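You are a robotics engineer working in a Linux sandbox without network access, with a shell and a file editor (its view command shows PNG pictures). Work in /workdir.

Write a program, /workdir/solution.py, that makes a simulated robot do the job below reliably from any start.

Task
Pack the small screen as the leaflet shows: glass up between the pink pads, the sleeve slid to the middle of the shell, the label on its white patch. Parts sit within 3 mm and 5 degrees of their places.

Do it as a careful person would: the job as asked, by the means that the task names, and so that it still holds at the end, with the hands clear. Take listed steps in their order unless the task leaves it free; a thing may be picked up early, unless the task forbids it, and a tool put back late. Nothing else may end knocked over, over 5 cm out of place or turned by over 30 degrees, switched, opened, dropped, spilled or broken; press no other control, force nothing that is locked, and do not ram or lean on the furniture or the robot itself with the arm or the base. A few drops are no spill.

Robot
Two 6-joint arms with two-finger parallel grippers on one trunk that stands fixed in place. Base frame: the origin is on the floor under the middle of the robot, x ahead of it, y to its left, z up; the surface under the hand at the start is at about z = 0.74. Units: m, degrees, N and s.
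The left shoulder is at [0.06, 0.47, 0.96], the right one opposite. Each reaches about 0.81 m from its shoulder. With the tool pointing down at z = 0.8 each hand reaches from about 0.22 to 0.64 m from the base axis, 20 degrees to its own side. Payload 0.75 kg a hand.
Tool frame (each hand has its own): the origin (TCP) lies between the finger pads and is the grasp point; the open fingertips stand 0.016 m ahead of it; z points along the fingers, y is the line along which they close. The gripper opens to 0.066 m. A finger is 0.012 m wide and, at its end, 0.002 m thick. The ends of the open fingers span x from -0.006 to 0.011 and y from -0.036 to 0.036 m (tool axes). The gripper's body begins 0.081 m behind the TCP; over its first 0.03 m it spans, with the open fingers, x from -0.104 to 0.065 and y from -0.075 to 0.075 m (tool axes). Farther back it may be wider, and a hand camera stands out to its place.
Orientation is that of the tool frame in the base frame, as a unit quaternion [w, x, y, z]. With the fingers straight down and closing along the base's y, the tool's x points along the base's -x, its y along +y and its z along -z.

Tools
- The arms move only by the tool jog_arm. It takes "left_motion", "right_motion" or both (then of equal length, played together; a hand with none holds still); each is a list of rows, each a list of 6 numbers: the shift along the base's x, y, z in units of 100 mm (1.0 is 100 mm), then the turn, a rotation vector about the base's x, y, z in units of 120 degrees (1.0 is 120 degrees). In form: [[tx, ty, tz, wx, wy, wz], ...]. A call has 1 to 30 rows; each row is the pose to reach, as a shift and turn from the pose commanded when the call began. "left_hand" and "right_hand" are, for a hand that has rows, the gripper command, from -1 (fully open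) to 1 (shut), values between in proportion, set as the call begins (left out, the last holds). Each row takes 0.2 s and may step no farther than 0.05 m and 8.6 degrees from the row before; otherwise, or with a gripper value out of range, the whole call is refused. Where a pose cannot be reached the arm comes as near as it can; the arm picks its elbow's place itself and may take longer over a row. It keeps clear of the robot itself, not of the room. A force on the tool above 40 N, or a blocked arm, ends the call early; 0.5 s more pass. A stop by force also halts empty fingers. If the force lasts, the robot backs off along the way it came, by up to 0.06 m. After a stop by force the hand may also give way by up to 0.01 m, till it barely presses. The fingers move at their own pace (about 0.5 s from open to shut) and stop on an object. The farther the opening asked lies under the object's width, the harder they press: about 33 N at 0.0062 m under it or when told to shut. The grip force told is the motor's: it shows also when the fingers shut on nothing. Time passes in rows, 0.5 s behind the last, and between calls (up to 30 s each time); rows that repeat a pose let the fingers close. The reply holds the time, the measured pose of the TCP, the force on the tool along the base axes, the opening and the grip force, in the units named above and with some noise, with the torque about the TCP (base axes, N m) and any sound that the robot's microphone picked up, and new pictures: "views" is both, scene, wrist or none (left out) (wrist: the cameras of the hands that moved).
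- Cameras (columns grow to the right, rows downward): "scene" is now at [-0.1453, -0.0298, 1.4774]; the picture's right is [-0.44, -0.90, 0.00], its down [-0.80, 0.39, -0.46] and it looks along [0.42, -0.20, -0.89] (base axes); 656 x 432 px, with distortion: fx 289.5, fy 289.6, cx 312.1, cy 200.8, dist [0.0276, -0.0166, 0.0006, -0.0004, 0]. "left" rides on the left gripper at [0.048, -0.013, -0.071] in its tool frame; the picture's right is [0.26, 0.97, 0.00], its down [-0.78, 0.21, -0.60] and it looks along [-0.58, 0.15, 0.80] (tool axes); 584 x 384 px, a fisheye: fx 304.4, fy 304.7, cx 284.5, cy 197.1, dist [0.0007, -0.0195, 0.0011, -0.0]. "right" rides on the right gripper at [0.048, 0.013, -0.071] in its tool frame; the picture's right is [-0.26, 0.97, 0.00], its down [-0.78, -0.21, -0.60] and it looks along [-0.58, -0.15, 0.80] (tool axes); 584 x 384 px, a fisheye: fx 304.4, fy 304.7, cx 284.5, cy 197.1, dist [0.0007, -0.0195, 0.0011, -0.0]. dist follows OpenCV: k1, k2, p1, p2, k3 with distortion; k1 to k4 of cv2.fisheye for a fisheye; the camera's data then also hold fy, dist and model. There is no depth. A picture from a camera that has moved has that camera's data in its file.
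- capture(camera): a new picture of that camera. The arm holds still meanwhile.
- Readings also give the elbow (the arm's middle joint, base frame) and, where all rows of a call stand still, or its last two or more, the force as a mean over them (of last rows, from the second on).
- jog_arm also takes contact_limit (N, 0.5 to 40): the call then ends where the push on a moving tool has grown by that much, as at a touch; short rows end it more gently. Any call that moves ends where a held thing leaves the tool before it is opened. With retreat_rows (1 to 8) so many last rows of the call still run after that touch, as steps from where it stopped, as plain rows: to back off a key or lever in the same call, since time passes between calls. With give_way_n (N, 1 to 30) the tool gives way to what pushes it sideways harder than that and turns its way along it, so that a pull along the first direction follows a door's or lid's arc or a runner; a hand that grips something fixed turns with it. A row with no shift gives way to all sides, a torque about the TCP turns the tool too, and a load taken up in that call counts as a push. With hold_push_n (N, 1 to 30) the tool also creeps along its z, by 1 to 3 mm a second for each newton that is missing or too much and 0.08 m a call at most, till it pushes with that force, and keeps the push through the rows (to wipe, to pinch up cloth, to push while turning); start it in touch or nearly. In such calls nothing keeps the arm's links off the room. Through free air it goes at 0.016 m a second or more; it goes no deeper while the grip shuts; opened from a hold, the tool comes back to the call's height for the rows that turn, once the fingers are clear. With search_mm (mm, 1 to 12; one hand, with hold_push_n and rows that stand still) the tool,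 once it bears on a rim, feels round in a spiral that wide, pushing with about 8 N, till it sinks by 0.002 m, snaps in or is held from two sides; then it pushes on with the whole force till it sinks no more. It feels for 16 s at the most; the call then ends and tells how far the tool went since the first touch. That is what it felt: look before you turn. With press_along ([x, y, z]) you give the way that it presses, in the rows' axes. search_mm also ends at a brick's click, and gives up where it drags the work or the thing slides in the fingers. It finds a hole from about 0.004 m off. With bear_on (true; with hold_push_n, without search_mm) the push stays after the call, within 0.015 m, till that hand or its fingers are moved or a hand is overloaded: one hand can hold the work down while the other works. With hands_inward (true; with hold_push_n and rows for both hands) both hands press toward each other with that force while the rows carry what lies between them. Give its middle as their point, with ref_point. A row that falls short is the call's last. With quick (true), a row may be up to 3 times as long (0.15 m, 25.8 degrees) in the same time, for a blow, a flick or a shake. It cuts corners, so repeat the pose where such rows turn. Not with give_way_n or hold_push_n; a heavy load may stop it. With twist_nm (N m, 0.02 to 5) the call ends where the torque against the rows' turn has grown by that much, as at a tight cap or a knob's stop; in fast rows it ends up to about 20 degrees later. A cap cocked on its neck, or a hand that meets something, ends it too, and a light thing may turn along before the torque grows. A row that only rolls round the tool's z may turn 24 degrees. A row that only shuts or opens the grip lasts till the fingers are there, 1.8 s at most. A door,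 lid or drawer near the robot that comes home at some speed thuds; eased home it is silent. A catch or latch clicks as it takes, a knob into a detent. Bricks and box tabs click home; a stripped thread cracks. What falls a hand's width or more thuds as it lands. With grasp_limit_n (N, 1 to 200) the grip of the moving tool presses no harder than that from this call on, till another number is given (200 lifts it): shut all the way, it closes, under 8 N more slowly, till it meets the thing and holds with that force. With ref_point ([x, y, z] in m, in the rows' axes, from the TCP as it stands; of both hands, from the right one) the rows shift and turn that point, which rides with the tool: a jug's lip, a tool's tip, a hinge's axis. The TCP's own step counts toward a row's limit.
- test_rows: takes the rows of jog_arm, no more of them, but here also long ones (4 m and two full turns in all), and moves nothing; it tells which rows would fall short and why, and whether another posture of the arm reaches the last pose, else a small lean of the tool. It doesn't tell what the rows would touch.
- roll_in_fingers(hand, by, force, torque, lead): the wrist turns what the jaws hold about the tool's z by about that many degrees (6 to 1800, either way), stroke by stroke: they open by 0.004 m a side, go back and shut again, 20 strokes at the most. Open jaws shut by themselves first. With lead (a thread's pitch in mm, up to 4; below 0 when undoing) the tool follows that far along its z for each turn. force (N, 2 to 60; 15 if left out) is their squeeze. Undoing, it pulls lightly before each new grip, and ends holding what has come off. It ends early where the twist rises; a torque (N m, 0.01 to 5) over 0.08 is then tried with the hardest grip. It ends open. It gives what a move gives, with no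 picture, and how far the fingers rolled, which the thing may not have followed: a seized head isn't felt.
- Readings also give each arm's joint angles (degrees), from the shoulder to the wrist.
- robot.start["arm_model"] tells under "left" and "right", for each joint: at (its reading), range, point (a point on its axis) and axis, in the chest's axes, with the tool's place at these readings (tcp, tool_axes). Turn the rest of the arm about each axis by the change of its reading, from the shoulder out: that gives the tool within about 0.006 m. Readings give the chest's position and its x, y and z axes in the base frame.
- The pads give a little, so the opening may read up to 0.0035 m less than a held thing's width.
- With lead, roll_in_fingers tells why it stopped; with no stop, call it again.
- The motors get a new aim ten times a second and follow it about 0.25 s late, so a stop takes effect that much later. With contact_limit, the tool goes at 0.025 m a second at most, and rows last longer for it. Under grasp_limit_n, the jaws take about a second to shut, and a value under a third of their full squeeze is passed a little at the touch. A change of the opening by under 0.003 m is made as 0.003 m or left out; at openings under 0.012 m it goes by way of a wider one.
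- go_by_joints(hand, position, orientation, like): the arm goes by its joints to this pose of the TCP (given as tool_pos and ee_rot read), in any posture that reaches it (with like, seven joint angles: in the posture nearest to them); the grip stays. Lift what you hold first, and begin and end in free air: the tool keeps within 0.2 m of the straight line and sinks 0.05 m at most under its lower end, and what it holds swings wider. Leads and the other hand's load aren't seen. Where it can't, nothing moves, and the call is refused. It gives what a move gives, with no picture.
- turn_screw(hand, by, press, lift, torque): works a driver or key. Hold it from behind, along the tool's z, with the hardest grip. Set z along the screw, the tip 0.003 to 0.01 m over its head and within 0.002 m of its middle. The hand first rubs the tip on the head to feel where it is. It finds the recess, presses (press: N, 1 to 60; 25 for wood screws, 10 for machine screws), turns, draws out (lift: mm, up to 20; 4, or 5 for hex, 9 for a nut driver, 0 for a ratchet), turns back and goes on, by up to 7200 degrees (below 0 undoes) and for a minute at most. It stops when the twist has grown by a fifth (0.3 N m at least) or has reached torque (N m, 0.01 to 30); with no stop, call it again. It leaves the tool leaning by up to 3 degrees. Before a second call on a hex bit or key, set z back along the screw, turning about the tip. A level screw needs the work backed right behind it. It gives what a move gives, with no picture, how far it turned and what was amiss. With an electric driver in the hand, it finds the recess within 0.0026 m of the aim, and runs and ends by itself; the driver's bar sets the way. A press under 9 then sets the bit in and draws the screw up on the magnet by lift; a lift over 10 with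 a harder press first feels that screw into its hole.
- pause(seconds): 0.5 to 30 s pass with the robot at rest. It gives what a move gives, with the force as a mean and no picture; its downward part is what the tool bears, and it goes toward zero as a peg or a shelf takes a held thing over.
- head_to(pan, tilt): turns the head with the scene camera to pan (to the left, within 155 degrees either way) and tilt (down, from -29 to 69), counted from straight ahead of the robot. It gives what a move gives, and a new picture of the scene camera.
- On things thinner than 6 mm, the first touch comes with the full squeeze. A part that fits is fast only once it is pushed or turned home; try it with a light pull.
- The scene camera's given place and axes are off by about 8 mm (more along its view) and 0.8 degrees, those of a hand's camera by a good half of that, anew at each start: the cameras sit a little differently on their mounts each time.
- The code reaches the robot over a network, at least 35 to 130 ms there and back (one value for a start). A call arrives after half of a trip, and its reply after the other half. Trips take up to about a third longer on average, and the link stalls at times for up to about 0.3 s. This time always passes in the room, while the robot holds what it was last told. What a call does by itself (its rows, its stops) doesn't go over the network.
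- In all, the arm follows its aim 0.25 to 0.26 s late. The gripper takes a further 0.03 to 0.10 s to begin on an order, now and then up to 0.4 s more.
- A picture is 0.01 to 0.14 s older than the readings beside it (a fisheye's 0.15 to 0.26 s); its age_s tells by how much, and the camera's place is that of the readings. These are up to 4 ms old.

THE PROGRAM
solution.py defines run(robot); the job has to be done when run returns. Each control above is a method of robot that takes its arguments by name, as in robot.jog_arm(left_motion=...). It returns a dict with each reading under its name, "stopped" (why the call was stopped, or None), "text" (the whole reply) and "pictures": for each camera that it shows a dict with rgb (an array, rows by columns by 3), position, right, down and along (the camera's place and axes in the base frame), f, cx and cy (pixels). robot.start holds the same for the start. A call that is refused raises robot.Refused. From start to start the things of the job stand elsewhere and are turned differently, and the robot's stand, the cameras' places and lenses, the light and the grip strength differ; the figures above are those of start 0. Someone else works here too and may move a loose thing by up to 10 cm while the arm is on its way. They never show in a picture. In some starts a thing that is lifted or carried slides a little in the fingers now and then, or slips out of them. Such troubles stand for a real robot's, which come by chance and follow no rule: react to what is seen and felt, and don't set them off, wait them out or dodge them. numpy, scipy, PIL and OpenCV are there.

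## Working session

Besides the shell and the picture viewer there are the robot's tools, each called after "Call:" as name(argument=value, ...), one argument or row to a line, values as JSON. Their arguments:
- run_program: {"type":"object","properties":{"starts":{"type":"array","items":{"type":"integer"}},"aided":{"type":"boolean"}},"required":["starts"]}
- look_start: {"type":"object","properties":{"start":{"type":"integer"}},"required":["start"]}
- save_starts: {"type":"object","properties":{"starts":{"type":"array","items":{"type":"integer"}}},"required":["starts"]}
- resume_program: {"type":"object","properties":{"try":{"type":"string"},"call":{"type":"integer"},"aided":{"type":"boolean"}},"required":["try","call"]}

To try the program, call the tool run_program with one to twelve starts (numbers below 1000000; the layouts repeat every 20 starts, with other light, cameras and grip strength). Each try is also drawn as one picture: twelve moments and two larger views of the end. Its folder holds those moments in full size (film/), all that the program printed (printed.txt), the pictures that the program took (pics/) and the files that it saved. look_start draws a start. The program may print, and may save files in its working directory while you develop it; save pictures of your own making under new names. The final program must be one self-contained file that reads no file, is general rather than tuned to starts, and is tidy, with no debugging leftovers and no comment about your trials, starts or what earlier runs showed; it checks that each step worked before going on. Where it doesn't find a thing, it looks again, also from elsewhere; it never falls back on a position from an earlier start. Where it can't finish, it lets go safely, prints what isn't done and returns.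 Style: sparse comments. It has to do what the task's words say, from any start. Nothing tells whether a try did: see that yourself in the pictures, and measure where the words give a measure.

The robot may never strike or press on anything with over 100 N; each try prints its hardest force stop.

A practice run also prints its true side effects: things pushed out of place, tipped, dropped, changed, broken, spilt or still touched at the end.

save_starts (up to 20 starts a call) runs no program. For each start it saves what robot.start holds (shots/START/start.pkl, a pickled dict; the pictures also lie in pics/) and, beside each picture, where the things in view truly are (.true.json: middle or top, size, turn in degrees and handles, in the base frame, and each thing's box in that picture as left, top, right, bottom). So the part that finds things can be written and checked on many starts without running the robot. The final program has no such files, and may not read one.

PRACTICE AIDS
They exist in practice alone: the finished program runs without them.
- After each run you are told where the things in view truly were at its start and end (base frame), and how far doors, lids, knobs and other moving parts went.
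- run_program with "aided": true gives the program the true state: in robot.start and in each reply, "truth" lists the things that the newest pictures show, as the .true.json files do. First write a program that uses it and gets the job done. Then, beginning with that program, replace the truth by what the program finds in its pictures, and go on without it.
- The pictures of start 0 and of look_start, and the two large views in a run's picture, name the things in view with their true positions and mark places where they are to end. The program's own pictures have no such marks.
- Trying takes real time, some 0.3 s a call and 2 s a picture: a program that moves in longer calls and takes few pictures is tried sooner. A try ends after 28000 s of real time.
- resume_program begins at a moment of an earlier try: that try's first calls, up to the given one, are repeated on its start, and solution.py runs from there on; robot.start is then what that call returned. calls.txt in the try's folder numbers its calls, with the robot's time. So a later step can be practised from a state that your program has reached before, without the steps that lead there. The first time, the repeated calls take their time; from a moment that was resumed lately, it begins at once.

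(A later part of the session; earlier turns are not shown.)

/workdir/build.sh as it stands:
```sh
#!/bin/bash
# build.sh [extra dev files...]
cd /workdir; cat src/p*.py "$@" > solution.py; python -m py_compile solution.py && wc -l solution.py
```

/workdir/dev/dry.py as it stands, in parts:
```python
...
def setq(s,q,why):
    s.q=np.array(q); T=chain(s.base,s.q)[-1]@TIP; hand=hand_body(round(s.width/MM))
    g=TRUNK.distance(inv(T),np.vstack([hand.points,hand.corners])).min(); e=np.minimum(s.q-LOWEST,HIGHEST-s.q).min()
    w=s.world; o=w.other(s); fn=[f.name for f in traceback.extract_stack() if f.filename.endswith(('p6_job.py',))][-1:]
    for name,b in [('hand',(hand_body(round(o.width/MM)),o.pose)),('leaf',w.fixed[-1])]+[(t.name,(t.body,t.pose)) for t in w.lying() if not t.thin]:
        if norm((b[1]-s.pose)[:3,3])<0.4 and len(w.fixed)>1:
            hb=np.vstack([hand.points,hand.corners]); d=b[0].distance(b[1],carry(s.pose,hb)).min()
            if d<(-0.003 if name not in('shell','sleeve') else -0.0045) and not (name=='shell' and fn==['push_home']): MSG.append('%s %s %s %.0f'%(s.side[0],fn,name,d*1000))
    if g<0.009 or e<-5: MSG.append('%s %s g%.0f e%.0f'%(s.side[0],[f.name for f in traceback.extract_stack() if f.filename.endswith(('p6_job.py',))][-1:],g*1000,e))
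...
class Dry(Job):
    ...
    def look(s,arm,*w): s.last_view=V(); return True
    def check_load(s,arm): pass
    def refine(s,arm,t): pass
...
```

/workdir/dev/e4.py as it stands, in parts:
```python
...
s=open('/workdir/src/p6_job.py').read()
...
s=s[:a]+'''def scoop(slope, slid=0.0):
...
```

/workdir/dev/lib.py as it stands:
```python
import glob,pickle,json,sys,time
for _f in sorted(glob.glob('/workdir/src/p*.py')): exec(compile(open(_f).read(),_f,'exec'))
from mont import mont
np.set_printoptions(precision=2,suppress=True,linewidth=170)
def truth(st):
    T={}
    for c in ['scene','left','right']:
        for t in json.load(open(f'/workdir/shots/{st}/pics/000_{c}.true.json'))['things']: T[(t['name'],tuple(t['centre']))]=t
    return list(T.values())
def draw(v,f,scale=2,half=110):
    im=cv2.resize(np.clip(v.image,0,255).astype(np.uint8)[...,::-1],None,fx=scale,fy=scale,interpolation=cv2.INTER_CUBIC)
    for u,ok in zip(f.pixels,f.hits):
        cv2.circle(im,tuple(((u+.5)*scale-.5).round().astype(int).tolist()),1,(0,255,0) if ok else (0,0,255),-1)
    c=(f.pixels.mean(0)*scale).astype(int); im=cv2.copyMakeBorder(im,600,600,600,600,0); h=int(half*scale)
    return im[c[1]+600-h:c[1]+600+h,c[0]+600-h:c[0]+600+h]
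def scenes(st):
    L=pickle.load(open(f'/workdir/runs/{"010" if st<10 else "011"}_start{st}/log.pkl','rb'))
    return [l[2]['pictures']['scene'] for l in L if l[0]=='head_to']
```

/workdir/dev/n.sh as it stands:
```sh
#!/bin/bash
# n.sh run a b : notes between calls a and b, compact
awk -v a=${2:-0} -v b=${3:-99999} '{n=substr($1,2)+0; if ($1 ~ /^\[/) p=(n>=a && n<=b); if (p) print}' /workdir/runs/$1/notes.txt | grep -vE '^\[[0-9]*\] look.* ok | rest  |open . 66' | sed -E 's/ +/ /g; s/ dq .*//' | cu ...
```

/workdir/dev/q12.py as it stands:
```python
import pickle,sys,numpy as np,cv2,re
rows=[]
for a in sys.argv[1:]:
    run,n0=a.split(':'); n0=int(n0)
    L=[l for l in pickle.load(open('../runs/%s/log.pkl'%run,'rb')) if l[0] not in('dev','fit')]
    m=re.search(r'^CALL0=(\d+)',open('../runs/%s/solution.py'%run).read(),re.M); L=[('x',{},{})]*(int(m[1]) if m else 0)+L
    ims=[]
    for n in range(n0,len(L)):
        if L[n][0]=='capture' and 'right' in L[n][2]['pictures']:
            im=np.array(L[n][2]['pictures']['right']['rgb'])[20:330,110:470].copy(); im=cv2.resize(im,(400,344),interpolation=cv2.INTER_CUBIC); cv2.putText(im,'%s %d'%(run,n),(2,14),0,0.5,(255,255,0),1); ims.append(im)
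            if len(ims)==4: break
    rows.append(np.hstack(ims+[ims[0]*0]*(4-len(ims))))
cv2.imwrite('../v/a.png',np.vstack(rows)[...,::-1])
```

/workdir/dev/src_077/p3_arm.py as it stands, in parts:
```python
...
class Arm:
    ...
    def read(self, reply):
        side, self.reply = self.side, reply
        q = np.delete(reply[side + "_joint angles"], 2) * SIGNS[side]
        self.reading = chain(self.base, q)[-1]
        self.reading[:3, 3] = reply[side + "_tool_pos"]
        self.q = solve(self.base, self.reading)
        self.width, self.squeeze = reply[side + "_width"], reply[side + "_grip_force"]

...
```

Call:
resume_program(
  try="078_start84",
  call=480,
)

```text
start 84: the program ran to its end; ended at 1064 s after 181 calls; force stops 0; side effects: none; picture: runs/084_start84/film.png
truly, at the start (base frame, m): moulded screen shell middle [0.437, -0.071, 0.747], turned -48.0 degrees; foam pad middle [0.436, 0.07, 0.756], turned 12.0 degrees; small phone screen middle [0.416, 0.162, 0.756], turned 12.0 degrees; foam pad middle [0.395, 0.255, 0.756], turned 12.0 degrees; card sleeve middle [0.284, -0.12, 0.749], turned -118.0 degrees; sleeve label middle [0.31, -0.373, 0.785], turned -10.0 degrees; ribbed pad rest middle [0.416, 0.162, 0.747], turned -78.0 degrees; label block middle [0.337, -0.378, 0.762], turned -100.0 degrees; sleeve leaflet middle [0.672, -0.158, 0.873], turned -77.0 degrees
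truly, at the end (base frame, m): moulded screen shell middle [0.359, -0.07, 0.748], turned 120.0 degrees; foam pad middle [0.359, -0.069, 0.752], turned -60.0 degrees; card sleeve middle [0.36, -0.07, 0.749], turned 120.0 degrees; sleeve label middle [0.359, -0.069, 0.757], turned 120.0 degrees; label block middle [0.375, -0.384, 0.762], turned -99.0 degrees; ribbed pad rest middle [0.416, 0.162, 0.747], turned -78.0 degrees
label (2.0 0.4 -0.0 | 0.0 0.0 1.0)
label (2.0 0.4 0.0 | 0.0 0.0 1.0)
```

```bash
cd /workdir/dev; ./n.sh 084_start84 439 900 | grep -E "room|push|pinch|label|TROUB|open r 0|lay|drag|read"; python q12.py 084_start84:$(grep -oP '^\[\K\d+(?=\] settle|\]     settle)' ../runs/084_start84/notes.txt | head -1)
```

```text
[487] room 99 39.0 41.02689361377354 (-48.0 0.0 20.7 | 180.0 10.0 180.0)
[494] pushed (-44.2 -1.0 2.8 | 0.7 1.5 -1.0) [-12.9, 2.5, 12.5]
[500] room 39.0 39.0 2.073242852948076 (-48.0 0.0 20.7 | 180.0 10.0 180.0)
[511] read 0.95 (5.5 -0.0 0.0 | -0.0 0.0 -0.0)
[512] pinch 35 [20, -90] 13.500000000000002
[542] open r 0.0 -> 0.0 f 29.4 moved [-0.11 -0.44 0.22]
[557] label q 1.00 n 174 (1.3 0.5 0.0 | -0.2 -0.3 0.3)
[557] lay 40 (35, 0)
[568] read 0.92 (-0.5 -0.0 0.0 | 0.0 0.0 0.0)
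[588] read 0.90 (2.0 0.2 0.0 | 0.0 0.0 1.0)
[656] read 0.92 (2.0 0.2 -0.0 | 0.0 0.0 1.0)
```

View /workdir/v/a.png

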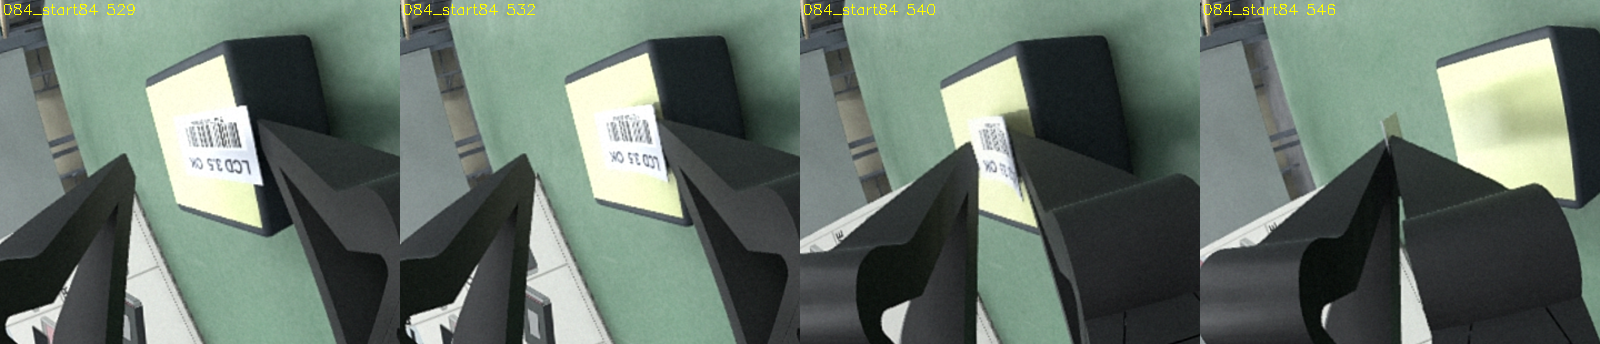

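```bash
cd /workdir/dev; cat > q17.py <<'E'
import glob,re,sys
for d in sorted(glob.glob('../runs/*/notes.txt')):
    r=d.split('/')[2]
    if r<sys.argv[1]: continue
    N=open(d).read(); P=open(d.replace('notes','printed')).read()
    f=lambda p,k=-1:(re.findall(p,N) or ['-'])[k]
    lab=re.findall(r'label \((\S+) (\S+)',P)
    if not lab: continue
    dabs=re.findall(r'dab \[\s*(\S+)\s+(\S+)\s+(\S+?)\s*\]',N)
    t=lambda s:' '.join('%5s'%x for x in s.replace('|','').split()[:5:2]) 
    print(r[:3],r[9:],'res %4s %4s'%lab[-1],'| pinch',*f(r'pinch (\d+) \[(-?\d+)'),'lay',*f(r'lay (\d+) \((\d+)'),'| grip',t(f(r'label q \S+ n \d+ \((.*?)\)')),'| read',f(r'read \S+ \((\S+)',-3),'| poised',t(f(r'poised \((.*?)\)')),'| tacked',t(f(r'tacked \((.*?)\)')),'| dab',*['%.1f,%.1f'%(float(a),float(c)) for a,b,c in dabs[-2:]])
E
python q17.py 073
```

```text
073 61 res -3.5  0.5 | pinch 50 0 lay 55 35 | grip   4.2  -0.0  -0.1 | read -3.5 | poised  -0.4  -0.1   0.2 | tacked   0.0   0.3   0.2 | dab -1.2,1.4 -1.8,0.8Traceback (most recent call last):
  File "/workdir/dev/q17.py", line 11, in <module>
    print(r[:3],r[9:],'res %4s %4s'%lab[-1],'| pinch',*f(r'pinch (\d+) \[(-?\d+)'),'lay',*f(r'lay (\d+) \((\d+)'),'| grip',t(f(r'label q \S+ n \d+ \((.*?)\)')),'| read',f(r'read \S+ \((\S+)',-3),'| poised',t(f(r'poised \((.*?)\)')),'| tacked',t(f(r'tacked \((.*?)\)')),'| dab',*['%.1f,%.1f'%(float(a),float(c)) for a,b,c in dabs[-2:]])
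                                                                                                                                                                         ~^^^^^^^^^^^^^^^^^^^^^^^^
  File "/workdir/dev/q17.py", line 6, in <lambda>
    f=lambda p,k=-1:(re.findall(p,N) or ['-'])[k]
                    ~~~~~~~~~~~~~~~~~~~~~~~~~~^^^
IndexError: list index out of range
```

```bash
cd /workdir/dev; sed -i "s/,'| read',f(r'read \\\\S+ \\\\((\\\\S+)',-3)//" q17.py; python q17.py 073
```

```text
073 61 res -3.5  0.5 | pinch 50 0 lay 55 35 | grip   4.2  -0.0  -0.1 | poised  -0.4  -0.1   0.2 | tacked   0.0   0.3   0.2 | dab -1.2,1.4 -1.8,0.8
073 62 res -0.5 -0.0 | pinch 35 -20 lay 40 35 | grip   1.7  -0.0   0.1 | poised  -0.4   0.2   0.1 | tacked  -0.4  -0.8   0.3 | dab -1.2,1.5 -1.9,0.9
073 63 res  0.0  1.0 | pinch 35 20 lay 40 35 | grip   0.6   0.0  -0.2 | poised  -0.1  -0.2  -0.1 | tacked  -0.4  -2.3  -0.0 | dab -1.9,1.5 -3.0,1.3
073 65 res  0.0  0.0 | pinch 35 20 lay 40 35 | grip   1.3   0.0  -0.2 | poised  -0.7  -0.1  -0.3 | tacked  -0.7  -1.7  -0.3 | dab -0.9,2.0 -1.0,1.3
073 67 res  0.0 -0.0 | pinch 35 -20 lay 45 35 | grip   0.7   0.0   0.1 | poised   0.2  -0.7   0.4 | tacked   0.6  -0.0   0.4 | dab -0.1,1.6 -0.6,0.9
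073 68 res -1.5  0.5 | pinch 45 0 lay 40 35 | grip   0.2   0.0   0.0 | poised  -0.8   0.3   0.1 | tacked  -0.9  -1.0   0.1 | dab -1.7,1.4 -3.0,0.7
073 71 res -2.5  0.3 | pinch 50 20 lay 40 35 | grip   3.5   0.0  -0.3 | poised  -1.0   1.1  -0.2 | tacked  -1.0   1.0  -0.1 | dab -1.0,2.0 -1.2,0.7
074 61 res  0.0  0.5 | pinch - lay - | grip     - | poised     - | tacked     - | dab
075 61 res  0.0  1.0 | pinch - lay - | grip     - | poised     - | tacked     - | dab
076 79 res -1.5 -1.7 | pinch 35 -20 lay 40 35 | grip  -0.9   0.0  -0.2 | poised  -0.2   0.9   0.5 | tacked  -0.3   1.0   0.7 | dab -1.7,2.2 -3.5,1.5
077 80 res  1.5  0.5 | pinch 65 -20 lay 40 35 | grip   2.3   0.0  -0.3 | poised  -0.1  -1.4   0.3 | tacked  -0.0  -3.4   0.5 | dab -2.3,1.6 -3.7,1.1
077 81 res  0.5  0.5 | pinch 40 -50 lay 40 35 | grip   8.5   0.0  -0.0 | poised  -0.6   0.2   1.0 | tacked  -0.8   0.1   1.2 | dab -0.7,2.1 -1.5,1.3
077 82 res  1.5  0.1 | pinch 35 -20 lay 40 35 | grip   0.2   0.0  -0.4 | poised  -0.7  -1.7  -0.1 | tacked   0.4  -2.1  -0.0 | dab -0.2,1.6 -0.8,1.3
077 83 res  1.5 -0.5 | pinch 35 20 lay 40 35 | grip   1.4   0.0  -0.2 | poised  -0.5  -0.1  -0.3 | tacked  -0.8  -1.6  -0.2 | dab -1.2,1.7 -1.5,1.2
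077 85 res  1.5 -1.0 | pinch 40 20 lay 40 35 | grip   1.6   0.0  -0.1 | poised   0.2  -0.4  -0.3 | tacked  -3.1  -4.9   0.0 | dab -6.2,1.6 -7.8,1.2
077 87 res  1.5 -0.5 | pinch 50 20 lay 40 35 | grip   7.0   0.0  -0.2 | poised   0.5  -1.3   0.4 | tacked  -1.5  -1.8   0.6 | dab -2.9,1.3 -4.1,1.0
077 88 res  1.5 -0.1 | pinch 35 20 lay 40 35 | grip  -0.9   0.0  -0.1 | poised   0.6  -0.2  -0.4 | tacked  -0.0  -0.9  -0.3 | dab -1.5,1.0 -2.4,0.6
077 89 res  2.0  0.4 | pinch 50 20 lay 45 35 | grip   4.5   0.0  -0.4 | poised   0.4  -1.8   0.1 | tacked  -1.0  -6.4   0.7 | dab -4.4,2.1 -5.8,1.2
081 84 res -1.0  0.8 | pinch 35 20 lay 40 35 | grip   1.0   0.0  -0.2 | poised  -0.1   0.3   0.2 | tacked   0.7   0.5   0.4 | dab -0.9,1.0 -2.4,0.8
084 84 res  2.0  0.4 | pinch 35 20 lay 40 35 | grip   1.3   0.0  -0.3 | poised   0.6  -1.3   0.0 | tacked  -0.3  -3.0   0.1 | dab -1.9,0.9 -3.1,0.8
```

```bash
cd /workdir/dev; sed -i 's/    def check_load(s,arm): pass/    def check_load(s,arm): pass\n    def find_label(s): s.find(s.block,s.right); return 0.0/' dry.py; sed -i "s/if d<(-0.003 if name/if fn!=['make_room'] and d<(-0.003 if name/" dry.py; OMP_NUM_THREADS=1 timeout 570 python dry.py s $(seq 0 39) $(seq 41 70) | cut -c1-260
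```

```text
0 ok 6s m3 ['pushed', (35, [-35, 90], 0.0)] s40 end(354 -113 -63) 
1 ok 15s m4 [(35, [20, 90], 0.0)] s40 end(302 -199 -79) 
2 ok 5s m3 [(35, [-20, 90], 0.0)] s40 end(350 -113 -65) 
3 ok 5s m3 [(35, [20, 90], 0.0)] s40 end(353 -111 -64) 
4 ok 6s m3 ['pushed', (35, [0, -90], 0.0)] s40 end(380 -87 -60) 
5 ok 5s m2 [(35, [20, -90], 0.0)] s40 end(353 -109 -63) 
6 ok 6s m2 ['pushed', (35, [20, 90], 0.0)] s45 end(329 -184 -75) 
7 ok 6s m2 [(35, [-20, 90], 0.0)] s40 end(294 -66 -84) 
8 ok 6s m3 [(35, [35, 90], 0.0)] s40 end(382 -49 -58) 
9 ok 6s m2 [(35, [20, 90], 0.0)] s40 end(337 -100 -71) 
10 ok 5s m2 [(35, [0, 90], 0.0)] s40 end(375 -128 -62) 
11 ok 13s m4 [(35, [35, -90], 0.0)] s40 end(313 -112 -55) 
12 ok 5s m2 [(35, [0, 90], 0.0)] s40 end(355 -133 -64) 
13 ok 5s m3 [(35, [0, -90], 0.0)] s40 end(353 -129 -63) 
14 ok 6s m2 [(35, [20, 90], 0.0)] s45 end(431 -83 -74) 
15 ok 6s m3 [(35, [-35, 90], 0.0)] s40 end(326 -181 -77) 
16 ok 6s m2 [(35, [0, 90], 0.0)] s40 end(265 -163 -88) 
17 ok 5s m3 [(35, [20, -90], 0.0)] s40 end(351 -114 -65) 
18 ok 6s m2 [(35, [-35, -90], 0.0)] s40 end(353 -110 -64) 
19 ok 6s m2 [(35, [-35, -90], 0.0)] s40 end(264 -163 -89) 
20 ok 6s m3 [(35, [-35, 90], 0.0)] s40 end(350 -112 -63) 
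21 ok 6s m2 [(35, [0, 90], 0.0)] s40 end(333 -179 -75) 
22 ok 6s m4 [(35, [-20, 90], 0.0)] s40 end(350 -114 -65) 
23 ok 4s m2 [(35, [20, 90], 0.0)] s40 end(354 -113 -63) 
24 ok 7s m4 ['pushed', (35, [20, 90], 0.0)] s40 end(339 -58 -71) 
25 ok 7s m4 [(35, [-20, 90], 0.0)] s40 end(352 -113 -63) 
26 ok 16s m4 ['pushed', (35, [35, -90], 0.0)] s40 end(329 -76 -53) 
27 ok 6s m3 [(35, [35, -90], 0.0)] s40 end(379 -88 -60) 
28 ok 6s m4 [(35, [35, 90], 0.0)] s40 end(388 -4 -55) 
29 ok 8s m2 ['pushed', (35, [35, -90], 0.0)] s40 end(393 18 126) 
30 ok 5s m2 [(35, [0, 90], 0.0)] s40 end(376 -130 -63) 
31 ok 12s m3 [(35, [20, -90], 0.0)] s40 end(303 -139 -69) 
32 ok 5s m3 [(35, [0, 90], 0.0)] s40 end(353 -131 -64) 
33 ok 5s m3 [(35, [20, -90], 0.0)] s40 end(352 -133 -64) 
34 ok 14s m4 [(35, [-35, 90], 0.0)] s40 end(296 -43 -67) 
35 ok 6s m3 [(35, [20, 90], 0.0)] s40 end(328 -179 -76) 
36 ok 11s m4 [(35, [20, -90], 0.0)] s40 end(381 -67 -59) 
37 ok 5s m3 ['pushed', (35, [20, -90], 0.0)] s40 end(351 -112 -66) 
38 ok 5s m4 [(35, [-35, -90], 0.0)] s40 end(353 -111 -64) 
39 ok 6s m4 ['drag', (35, [-35, -90], 0.0)] s40 end(267 -160 -89) r ['drag'] sleeve -5
41 ok 6s m4 [(35, [0, 90], 0.0)] s45 end(335 -159 -74) 
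42 ok 6s m4 [(35, [-35, 90], 0.0)] s40 end(355 -112 -64) 
43 ok 4s m3 [(35, [20, 90], 0.0)] s40 end(354 -116 -64) 
44 ok 6s m4 ['pushed', (35, [20, 90], 0.0)] s40 end(353 -110 -61) 
45 ok 5s m2 [(35, [-35, 90], 0.0)] s40 end(351 -111 -65) 
46 ok 16s m6 ['pushed', (40, [20, 90], 0.0)] s40 end(298 -119 -67)  re(365 153 -14) sh(351 -108 -60) sl(455 -272 101) bl(331 -402 0) 5:the sleeve does not come into line@['line_up'] 
47 ok 5s m2 [(35, [-20, -90], 0.0)] s45 end(341 -81 -71) 
48 ok 5s m4 [(35, [20, 90], 0.0)] s40 end(380 -71 -59) 
49 ok 28s m8 [(35, [35, -90], 0.0)] s40 end(381 47 119) sleeve(358 -27 -54) re(576 196 -50) sh(441 -14 -111) sl(290 -140 36) bl(360 -347 -2) 5:the hands have no room to slide the sleeve@['slide'] 
50 ok 6s m5 [(35, [0, 90], 0.0)] s40 end(372 -135 -65) 
51 ok 14s m4 [(35, [35, 90], 0.0)] s40 end(316 -131 -56) 
52 ok 6s m4 [(35, [0, 90], 0.0)] s40 end(350 -134 -64) 
53 ok 6s m3 [(35, [0, 90], 0.0)] s40 end(349 -133 -64) 
54 ok 6s m3 [(35, [20, 90], 0.0)] s45 end(416 -82 -73) 
55 ok 6s m3 [(35, [20, 90], 0.0)] s40 end(334 -160 -74) 
56 ok 7s m2 [(35, [0, 90], 0.0)] s40 end(261 -164 -89) 
57 ok 5s m2 [(35, [20, -90], 0.0)] s40 end(353 -110 -64) 
58 ok 6s m3 [(35, [-20, 90], 0.0)] s40 end(352 -112 -64) 
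59 ok 7s m4 [(35, [-35, 90], 0.0)] s40 end(289 -124 -87) 
60 ok 7s m4 ['pushed', (35, [-35, 90], 0.0)] s40 end(356 -111 -63) 
61 ok 14s m4 [(35, [20, 90], 0.0)] s40 end(377 -153 -41) 
62 ok 5s m3 [(35, [-20, 90], 0.0)] s40 end(354 -111 -63) 
63 ok 5s m3 [(35, [20, 90], 0.0)] s40 end(380 -92 -60) 
64 ok 6s m2 ['pushed', (35, [20, 90], 0.0)] s40 end(378 -66 -60) 
65 ok 6s m3 [(35, [-35, 90], 0.0)] s40 end(354 -109 -63) 
66 ok 7s m3 ['pushed', (35, [20, -90], 0.0)] s40 end(333 -159 -74) 
67 ok 6s m3 [(35, [-35, -90], 0.0)] s40 end(290 -106 -85) 
68 ok 6s m3 [(35, [35, 90], 0.0)] s40 end(387 -8 -56) 
69 ok 8s m3 ['pushed', (35, [0, 90], 0.0)] s45 end(336 -101 -73) 
70 ok 5s m3 [(35, [0, 90], 0.0)] s40 end(374 -131 -63) 
```

```bash
cd /workdir; ./build.sh dev/hook.py; cp -r src dev/src_085
```

```text
2085 solution.py
```

Call:
run_program(
  starts=[100,104,106,108,91,95,98,99,101,94],
)

```text
start 100: the program ran to its end; ended at 873 s after 547 calls; force stops 0; side effects: none; picture: runs/085_start100/film.png
truly, at the start (base frame, m): moulded screen shell middle [0.388, -0.142, 0.747], turned -178.0 degrees; foam pad middle [0.439, 0.03, 0.756], turned 17.0 degrees; small phone screen middle [0.41, 0.121, 0.756], turned 17.0 degrees; foam pad middle [0.382, 0.211, 0.756], turned 17.0 degrees; card sleeve middle [0.432, -0.275, 0.749], turned -21.0 degrees; sleeve label middle [0.295, -0.397, 0.785], turned 20.0 degrees; ribbed pad rest middle [0.41, 0.121, 0.747], turned -73.0 degrees; label block middle [0.32, -0.388, 0.762], turned -70.0 degrees; sleeve leaflet middle [0.68, -0.005, 0.873], turned -80.0 degrees
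truly, at the end (base frame, m): moulded screen shell middle [0.355, -0.107, 0.748], turned 116.0 degrees; foam pad middle [0.355, -0.107, 0.752], turned -64.0 degrees; card sleeve middle [0.356, -0.107, 0.749], turned 116.0 degrees; sleeve label middle [0.355, -0.107, 0.757], turned 116.0 degrees; label block middle [0.35, -0.377, 0.762], turned -70.0 degrees; ribbed pad rest middle [0.41, 0.121, 0.747], turned -73.0 degrees
Trying again, since the shell is not where it was.
Trying again, since the second pad does not lie in the shell.
label (0.5 1.0 0.0 | 0.0 0.0 -0.0)
label (1.0 1.0 0.0 | 0.0 0.0 0.0)

start 104: the program ran to its end; ended at 726 s after 464 calls; force stops 0; side effects: none; picture: runs/085_start104/film.png
truly, at the start (base frame, m): moulded screen shell middle [0.437, -0.071, 0.747], turned -48.0 degrees; foam pad middle [0.436, 0.07, 0.756], turned 12.0 degrees; small phone screen middle [0.416, 0.162, 0.756], turned 12.0 degrees; foam pad middle [0.395, 0.255, 0.756], turned 12.0 degrees; card sleeve middle [0.284, -0.12, 0.749], turned -118.0 degrees; sleeve label middle [0.31, -0.373, 0.785], turned -10.0 degrees; ribbed pad rest middle [0.416, 0.162, 0.747], turned -78.0 degrees; label block middle [0.337, -0.378, 0.762], turned -100.0 degrees; sleeve leaflet middle [0.672, -0.158, 0.873], turned -77.0 degrees
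truly, at the end (base frame, m): moulded screen shell middle [0.353, -0.061, 0.748], turned 119.0 degrees; foam pad middle [0.352, -0.06, 0.752], turned -61.0 degrees; card sleeve middle [0.353, -0.062, 0.749], turned 119.0 degrees; sleeve label middle [0.353, -0.059, 0.757], turned 118.0 degrees; label block middle [0.382, -0.385, 0.762], turned -100.0 degrees; ribbed pad rest middle [0.416, 0.162, 0.747], turned -78.0 degrees
label (2.0 -0.5 -0.0 | 0.0 0.0 0.0)
label (2.0 -0.5 -0.0 | 0.0 0.0 -0.0)

start 106: the program ran to its end; ended at 846 s after 523 calls; force stops 0; side effects: none; picture: runs/085_start106/film.png
truly, at the start (base frame, m): moulded screen shell middle [0.348, -0.098, 0.747], turned 144.0 degrees; foam pad middle [0.326, 0.077, 0.756], turned -14.0 degrees; small phone screen middle [0.349, 0.17, 0.756], turned -14.0 degrees; foam pad middle [0.372, 0.262, 0.756], turned -14.0 degrees; card sleeve middle [0.454, -0.276, 0.749], turned -82.0 degrees; sleeve label middle [0.307, -0.394, 0.785], turned 1.0 degrees; label block middle [0.334, -0.393, 0.762], turned -89.0 degrees; sleeve leaflet middle [0.614, -0.058, 0.873], turned -92.0 degrees; ribbed pad rest middle [0.349, 0.17, 0.747], turned -104.0 degrees
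truly, at the end (base frame, m): moulded screen shell middle [0.311, -0.054, 0.748], turned -52.0 degrees; small phone screen middle [0.311, -0.054, 0.749], turned 128.0 degrees; foam pad middle [0.311, -0.054, 0.752], turned 128.0 degrees; card sleeve middle [0.311, -0.055, 0.749], turned 128.0 degrees; sleeve label middle [0.311, -0.056, 0.757], turned 127.0 degrees; label block middle [0.37, -0.393, 0.762], turned -88.0 degrees; ribbed pad rest middle [0.349, 0.17, 0.747], turned -104.0 degrees
label (-0.5 0.5 0.0 | -0.0 0.0 0.0)
label (-0.5 0.5 0.0 | -0.0 0.0 -0.0)

start 108: the program ran to its end; ended at 842 s after 550 calls; force stops 0; side effects: none; picture: runs/085_start108/film.png
truly, at the start (base frame, m): moulded screen shell middle [0.25, 0.096, 0.747], turned -78.0 degrees; foam pad middle [0.32, 0.265, 0.756], turned 27.0 degrees; small phone screen middle [0.277, 0.35, 0.756], turned 27.0 degrees; foam pad middle [0.234, 0.434, 0.756], turned 27.0 degrees; card sleeve middle [0.352, -0.092, 0.749], turned 32.0 degrees; sleeve label middle [0.446, -0.285, 0.785], turned 5.0 degrees; ribbed pad rest middle [0.277, 0.35, 0.747], turned -63.0 degrees; sleeve leaflet middle [0.596, 0.151, 0.873], turned -89.0 degrees; label block middle [0.473, -0.283, 0.762], turned -85.0 degrees
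truly, at the end (base frame, m): moulded screen shell middle [0.379, -0.067, 0.748], turned 123.0 degrees; foam pad middle [0.379, -0.066, 0.752], turned 122.0 degrees; card sleeve middle [0.38, -0.068, 0.749], turned -58.0 degrees; sleeve label middle [0.38, -0.068, 0.757], turned 120.0 degrees; ribbed pad rest middle [0.277, 0.35, 0.747], turned -63.0 degrees; label block middle [0.473, -0.283, 0.762], turned -85.0 degrees; sealed ampelvo carton middle [0.717, 0.535, 0.791], turned -93.0 degrees; sleeve leaflet middle [0.596, 0.151, 0.873], turned -89.0 degrees
Trying again, since the left arm was stopped: stopped in row 14 (left hand): the held thing left the tool; the commanded pose is now the measured one.
Trying again, since the left arm was stopped: stopped in row 1 (left hand): the held thing left the tool; the commanded pose is now the measured one.
label (-0.0 -0.2 -0.0 | 0.0 0.0 -2.0)
label (-0.0 -0.5 -0.0 | 0.0 0.0 -3.0)

start 91: the program ran to its end; ended at 1145 s after 709 calls; force stops 0; side effects: none; picture: runs/085_start91/film.png
truly, at the start (base frame, m): moulded screen shell middle [0.34, -0.211, 0.747], turned -145.0 degrees; foam pad middle [0.323, 0.018, 0.756], turned -14.0 degrees; small phone screen middle [0.347, 0.11, 0.756], turned -14.0 degrees; foam pad middle [0.37, 0.202, 0.756], turned -14.0 degrees; card sleeve middle [0.48, -0.356, 0.749], turned 124.0 degrees; sleeve label middle [0.331, -0.468, 0.785], turned -11.0 degrees; label block middle [0.357, -0.473, 0.762], turned -101.0 degrees; ribbed pad rest middle [0.347, 0.11, 0.747], turned -104.0 degrees; sleeve leaflet middle [0.586, -0.07, 0.873], turned -89.0 degrees
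truly, at the end (base frame, m): moulded screen shell middle [0.296, -0.117, 0.748], turned 124.0 degrees; foam pad middle [0.296, -0.117, 0.752], turned -55.0 degrees; card sleeve middle [0.297, -0.118, 0.749], turned -56.0 degrees; sleeve label middle [0.296, -0.117, 0.757], turned 124.0 degrees; label block middle [0.357, -0.473, 0.762], turned -101.0 degrees; ribbed pad rest middle [0.347, 0.11, 0.747], turned -104.0 degrees
Trying again, since the first pad does not lie in the shell.
Trying again, since the shell is not where it was.
Trying again, since the second pad does not lie in the shell.
Trying again, since the shell is not where it was.
label (0.5 -0.6 0.0 | 0.0 0.0 1.0)
label (0.5 -0.6 -0.0 | 0.0 0.0 1.0)

start 95: the program ran to its end; ended at 912 s after 620 calls; force stops 0; side effects: none; picture: runs/085_start95/film.png
truly, at the start (base frame, m): moulded screen shell middle [0.337, -0.073, 0.747], turned 44.0 degrees; foam pad middle [0.309, 0.073, 0.756], turned 3.0 degrees; small phone screen middle [0.304, 0.168, 0.756], turned 3.0 degrees; foam pad middle [0.298, 0.263, 0.756], turned 3.0 degrees; card sleeve middle [0.324, -0.203, 0.749], turned 16.0 degrees; sleeve label middle [0.459, -0.396, 0.785], turned 8.0 degrees; ribbed pad rest middle [0.304, 0.168, 0.747], turned -87.0 degrees; label block middle [0.485, -0.392, 0.762], turned -82.0 degrees; sleeve leaflet middle [0.628, -0.097, 0.873], turned -80.0 degrees
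truly, at the end (base frame, m): moulded screen shell middle [0.307, -0.183, 0.748], turned -77.0 degrees; foam pad middle [0.307, -0.182, 0.752], turned -77.0 degrees; card sleeve middle [0.307, -0.183, 0.749], turned -77.0 degrees; sleeve label middle [0.308, -0.183, 0.757], turned 104.0 degrees; label block middle [0.485, -0.392, 0.762], turned -82.0 degrees; ribbed pad rest middle [0.304, 0.168, 0.747], turned -87.0 degrees
Trying again, since the screen does not lie in the shell.
label (-0.5 -1.7 0.0 | -0.0 -0.0 1.0)
label (-0.5 -1.5 -0.0 | 0.0 0.0 -0.0)

start 98: the program ran to its end; ended at 712 s after 453 calls; force stops 0; side effects: none; picture: runs/085_start98/film.png
truly, at the start (base frame, m): moulded screen shell middle [0.29, -0.047, 0.747], turned -152.0 degrees; foam pad middle [0.271, 0.159, 0.756], turned 4.0 degrees; small phone screen middle [0.263, 0.254, 0.756], turned 4.0 degrees; foam pad middle [0.256, 0.349, 0.756], turned 4.0 degrees; card sleeve middle [0.42, -0.169, 0.749], turned -108.0 degrees; sleeve label middle [0.322, -0.331, 0.785], turned 37.0 degrees; label block middle [0.344, -0.315, 0.762], turned -53.0 degrees; ribbed pad rest middle [0.263, 0.254, 0.747], turned -86.0 degrees; sleeve leaflet middle [0.621, 0.047, 0.873], turned -92.0 degrees
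truly, at the end (base frame, m): moulded screen shell middle [0.352, -0.092, 0.748], turned 117.0 degrees; foam pad middle [0.351, -0.092, 0.752], turned -63.0 degrees; card sleeve middle [0.353, -0.093, 0.749], turned 117.0 degrees; sleeve label middle [0.354, -0.093, 0.757], turned 117.0 degrees; label block middle [0.344, -0.315, 0.762], turned -53.0 degrees; ribbed pad rest middle [0.263, 0.254, 0.747], turned -86.0 degrees; sealed ampelvo carton middle [0.717, 0.485, 0.791], turned -93.0 degrees
label (-1.0 -0.7 -0.0 | 0.0 0.0 1.0)
label (-0.5 -0.5 -0.0 | 0.0 0.0 0.0)

start 99: the program ran to its end; ended at 902 s after 586 calls; force stops 0; side effects: none; picture: runs/085_start99/film.png
truly, at the start (base frame, m): moulded screen shell middle [0.398, -0.197, 0.747], turned -68.0 degrees; foam pad middle [0.394, 0.013, 0.756], turned 2.0 degrees; small phone screen middle [0.39, 0.108, 0.756], turned 2.0 degrees; foam pad middle [0.387, 0.203, 0.756], turned 2.0 degrees; card sleeve middle [0.352, -0.386, 0.749], turned 76.0 degrees; sleeve label middle [0.45, -0.479, 0.785], turned 1.0 degrees; ribbed pad rest middle [0.39, 0.108, 0.747], turned -88.0 degrees; label block middle [0.477, -0.478, 0.762], turned -89.0 degrees; sleeve leaflet middle [0.669, -0.079, 0.873], turned -80.0 degrees
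truly, at the end (base frame, m): moulded screen shell middle [0.261, -0.188, 0.748], turned 90.0 degrees; foam pad middle [0.261, -0.187, 0.752], turned -90.0 degrees; card sleeve middle [0.261, -0.188, 0.749], turned -90.0 degrees; sleeve label middle [0.26, -0.186, 0.757], turned 89.0 degrees; label block middle [0.477, -0.478, 0.762], turned -89.0 degrees; ribbed pad rest middle [0.39, 0.108, 0.747], turned -88.0 degrees
label (1.0 1.0 -0.0 | 0.0 0.0 0.0)
label (1.5 1.0 0.0 | 0.0 0.0 -0.0)

start 101: the program ran to its end; ended at 828 s after 542 calls; force stops 0; side effects: none; picture: runs/085_start101/film.png
truly, at the start (base frame, m): moulded screen shell middle [0.25, -0.127, 0.747], turned 9.0 degrees; foam pad middle [0.385, 0.027, 0.756], turned 21.0 degrees; small phone screen middle [0.351, 0.116, 0.756], turned 21.0 degrees; foam pad middle [0.316, 0.204, 0.756], turned 21.0 degrees; card sleeve middle [0.394, -0.143, 0.749], turned 5.0 degrees; sleeve label middle [0.437, -0.359, 0.785], turned -2.0 degrees; ribbed pad rest middle [0.351, 0.116, 0.747], turned -69.0 degrees; label block middle [0.464, -0.36, 0.762], turned -92.0 degrees; sleeve leaflet middle [0.615, 0.01, 0.873], turned -92.0 degrees
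truly, at the end (base frame, m): moulded screen shell middle [0.283, -0.159, 0.748], turned -70.0 degrees; foam pad middle [0.283, -0.159, 0.752], turned -70.0 degrees; card sleeve middle [0.283, -0.159, 0.749], turned -70.0 degrees; sleeve label middle [0.284, -0.159, 0.757], turned 109.0 degrees; label block middle [0.463, -0.36, 0.762], turned -91.0 degrees; ribbed pad rest middle [0.351, 0.116, 0.747], turned -69.0 degrees; sealed ampelvo carton middle [0.717, 0.435, 0.791], turned -92.0 degrees
Trying again, since the second pad has slipped.
label (-0.0 -0.3 -0.0 | 0.0 0.0 -1.0)
label (0.5 -0.4 -0.0 | 0.0 0.0 -1.0)

start 94: the program ran to its end; ended at 798 s after 513 calls; force stops 0; side effects: none; picture: runs/085_start94/film.png
truly, at the start (base frame, m): moulded screen shell middle [0.365, 0.033, 0.747], turned 177.0 degrees; foam pad middle [0.337, 0.16, 0.756], turned 6.0 degrees; small phone screen middle [0.328, 0.255, 0.756], turned 6.0 degrees; foam pad middle [0.318, 0.349, 0.756], turned 6.0 degrees; card sleeve middle [0.315, -0.069, 0.749], turned 16.0 degrees; sleeve label middle [0.495, -0.255, 0.785], turned 8.0 degrees; ribbed pad rest middle [0.328, 0.255, 0.747], turned -84.0 degrees; label block middle [0.522, -0.251, 0.762], turned -82.0 degrees; sleeve leaflet middle [0.6, 0.032, 0.873], turned -79.0 degrees; sealed ampelvo carton middle [0.717, 0.535, 0.791], turned -93.0 degrees
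truly, at the end (base frame, m): moulded screen shell middle [0.439, -0.083, 0.748], turned -72.0 degrees; foam pad middle [0.438, -0.083, 0.752], turned -72.0 degrees; card sleeve middle [0.439, -0.083, 0.749], turned -72.0 degrees; sleeve label middle [0.44, -0.084, 0.757], turned 108.0 degrees; ribbed pad rest middle [0.328, 0.255, 0.747], turned -84.0 degrees; label block middle [0.521, -0.251, 0.762], turned -82.0 degrees; sealed ampelvo carton middle [0.717, 0.535, 0.791], turned -93.0 degrees
label (-1.0 -0.7 0.0 | 0.0 0.0 1.0)
label (-1.5 -1.0 -0.0 | 0.0 0.0 -0.0)
```

```bash
cd /workdir; ls; cat final.sh; wc -l src/*; ls runs 2>/dev/null | tail -15; ls dev | head -100
```

```text
__pycache__
build.sh
dev
final.sh
pics
runs
shots
solution.py
src
start0
tab.py
v
#!/bin/bash
cd /workdir; cat src/p*.py | grep -v '^ *note(\|#dev$' > solution.py; python -m py_compile solution.py && wc -l solution.py
python -m pyflakes solution.py 2>/dev/null; awk 'length>120{print FILENAME": "FNR": "length}' solution.py | tr '\n' ' '
   198 src/p1_geometry.py
   292 src/p2_vision.py
   239 src/p3_arm.py
   362 src/p4_world.py
   136 src/p5_task.py
   772 src/p6_job.py
  1999 total
080_start84
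081_start84
082_start84
083_start84
084_start84
085_start100
085_start101
085_start104
085_start106
085_start108
085_start91
085_start94
085_start95
085_start98
085_start99
a1.py
base.py
c1.py
c2.py
c3.py
cal.py
d1.py
d2.py
d3.py
dr.py
dry.py
dry.txt
e.py
e1.py
e2.py
e3.py
e4.py
f1.py
f2.py
fake.py
final_067.py
final_073.py
fingers.pkl
g1.py
g2.py
g3.py
g4.py
h1.py
h27.py
hook.py
j2.py
j3.py
jl.py
k1.py
k2.py
k3.py
l1.py
l2.py
l3.py
l4.py
l5.py
l6.py
l7.py
l8.py
leads.pkl
leads2.pkl
lg.py
lg2.py
lg3.py
lib.py
m1.py
mont.py
n.sh
o1.pkl
o1.py
o2.pkl
o2.py
ov.py
p5_old.txt
plot.py
q1.py
q10.py
q11.py
q12.py
q13.py
q14.py
q15.py
q16.py
q17.py
q2.py
q3.py
q4.py
q5.py
q6.py
q7.py
q8.py
q9.py
r1.py
r2.py
r3.py
r4.py
r5.py
r5.txt
r6.py
r7.py
r8.py
replay.py
res.py
s1.py
sg.py
show.py
src_041
src_046
src_066
src_073
src_077
src_085
sub.py
t1.py
t2.py
```

```bash
cd /workdir; grep -n "LEEWAY" -n src/*.py; cat dev/n.sh; cat dev/q17.py
```

```text
src/p6_job.py:7:SNUG, STRADDLE, PUSH_WIDTH, PINCH_WIDTH, DAB_WIDTH, LEEWAY = 0.057, 0.048, 0.026, 0.044, 0.013, 0.041
src/p6_job.py:485:        goal = block.home @ shift(LEEWAY)
#!/bin/bash
# n.sh run a b : notes between calls a and b, compact
awk -v a=${2:-0} -v b=${3:-99999} '{n=substr($1,2)+0; if ($1 ~ /^\[/) p=(n>=a && n<=b); if (p) print}' /workdir/runs/$1/notes.txt | grep -vE '^\[[0-9]*\] look.* ok | rest  |open . 66' | sed -E 's/ +/ /g; s/ dq .*//' | cut -c1-135
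import glob,re,sys
for d in sorted(glob.glob('../runs/*/notes.txt')):
    r=d.split('/')[2]
    if r<sys.argv[1]: continue
    N=open(d).read(); P=open(d.replace('notes','printed')).read()
    f=lambda p,k=-1:(re.findall(p,N) or ['-'])[k]
    lab=re.findall(r'label \((\S+) (\S+)',P)
    if not lab: continue
    dabs=re.findall(r'dab \[\s*(\S+)\s+(\S+)\s+(\S+?)\s*\]',N)
    t=lambda s:' '.join('%5s'%x for x in s.replace('|','').split()[:5:2]) 
    print(r[:3],r[9:],'res %4s %4s'%lab[-1],'| pinch',*f(r'pinch (\d+) \[(-?\d+)'),'lay',*f(r'lay (\d+) \((\d+)'),'| grip',t(f(r'label q \S+ n \d+ \((.*?)\)')),'| poised',t(f(r'poised \((.*?)\)')),'| tacked',t(f(r'tacked \((.*?)\)')),'| dab',*['%.1f,%.1f'%(float(a),float(c)) for a,b,c in dabs[-2:]])
```

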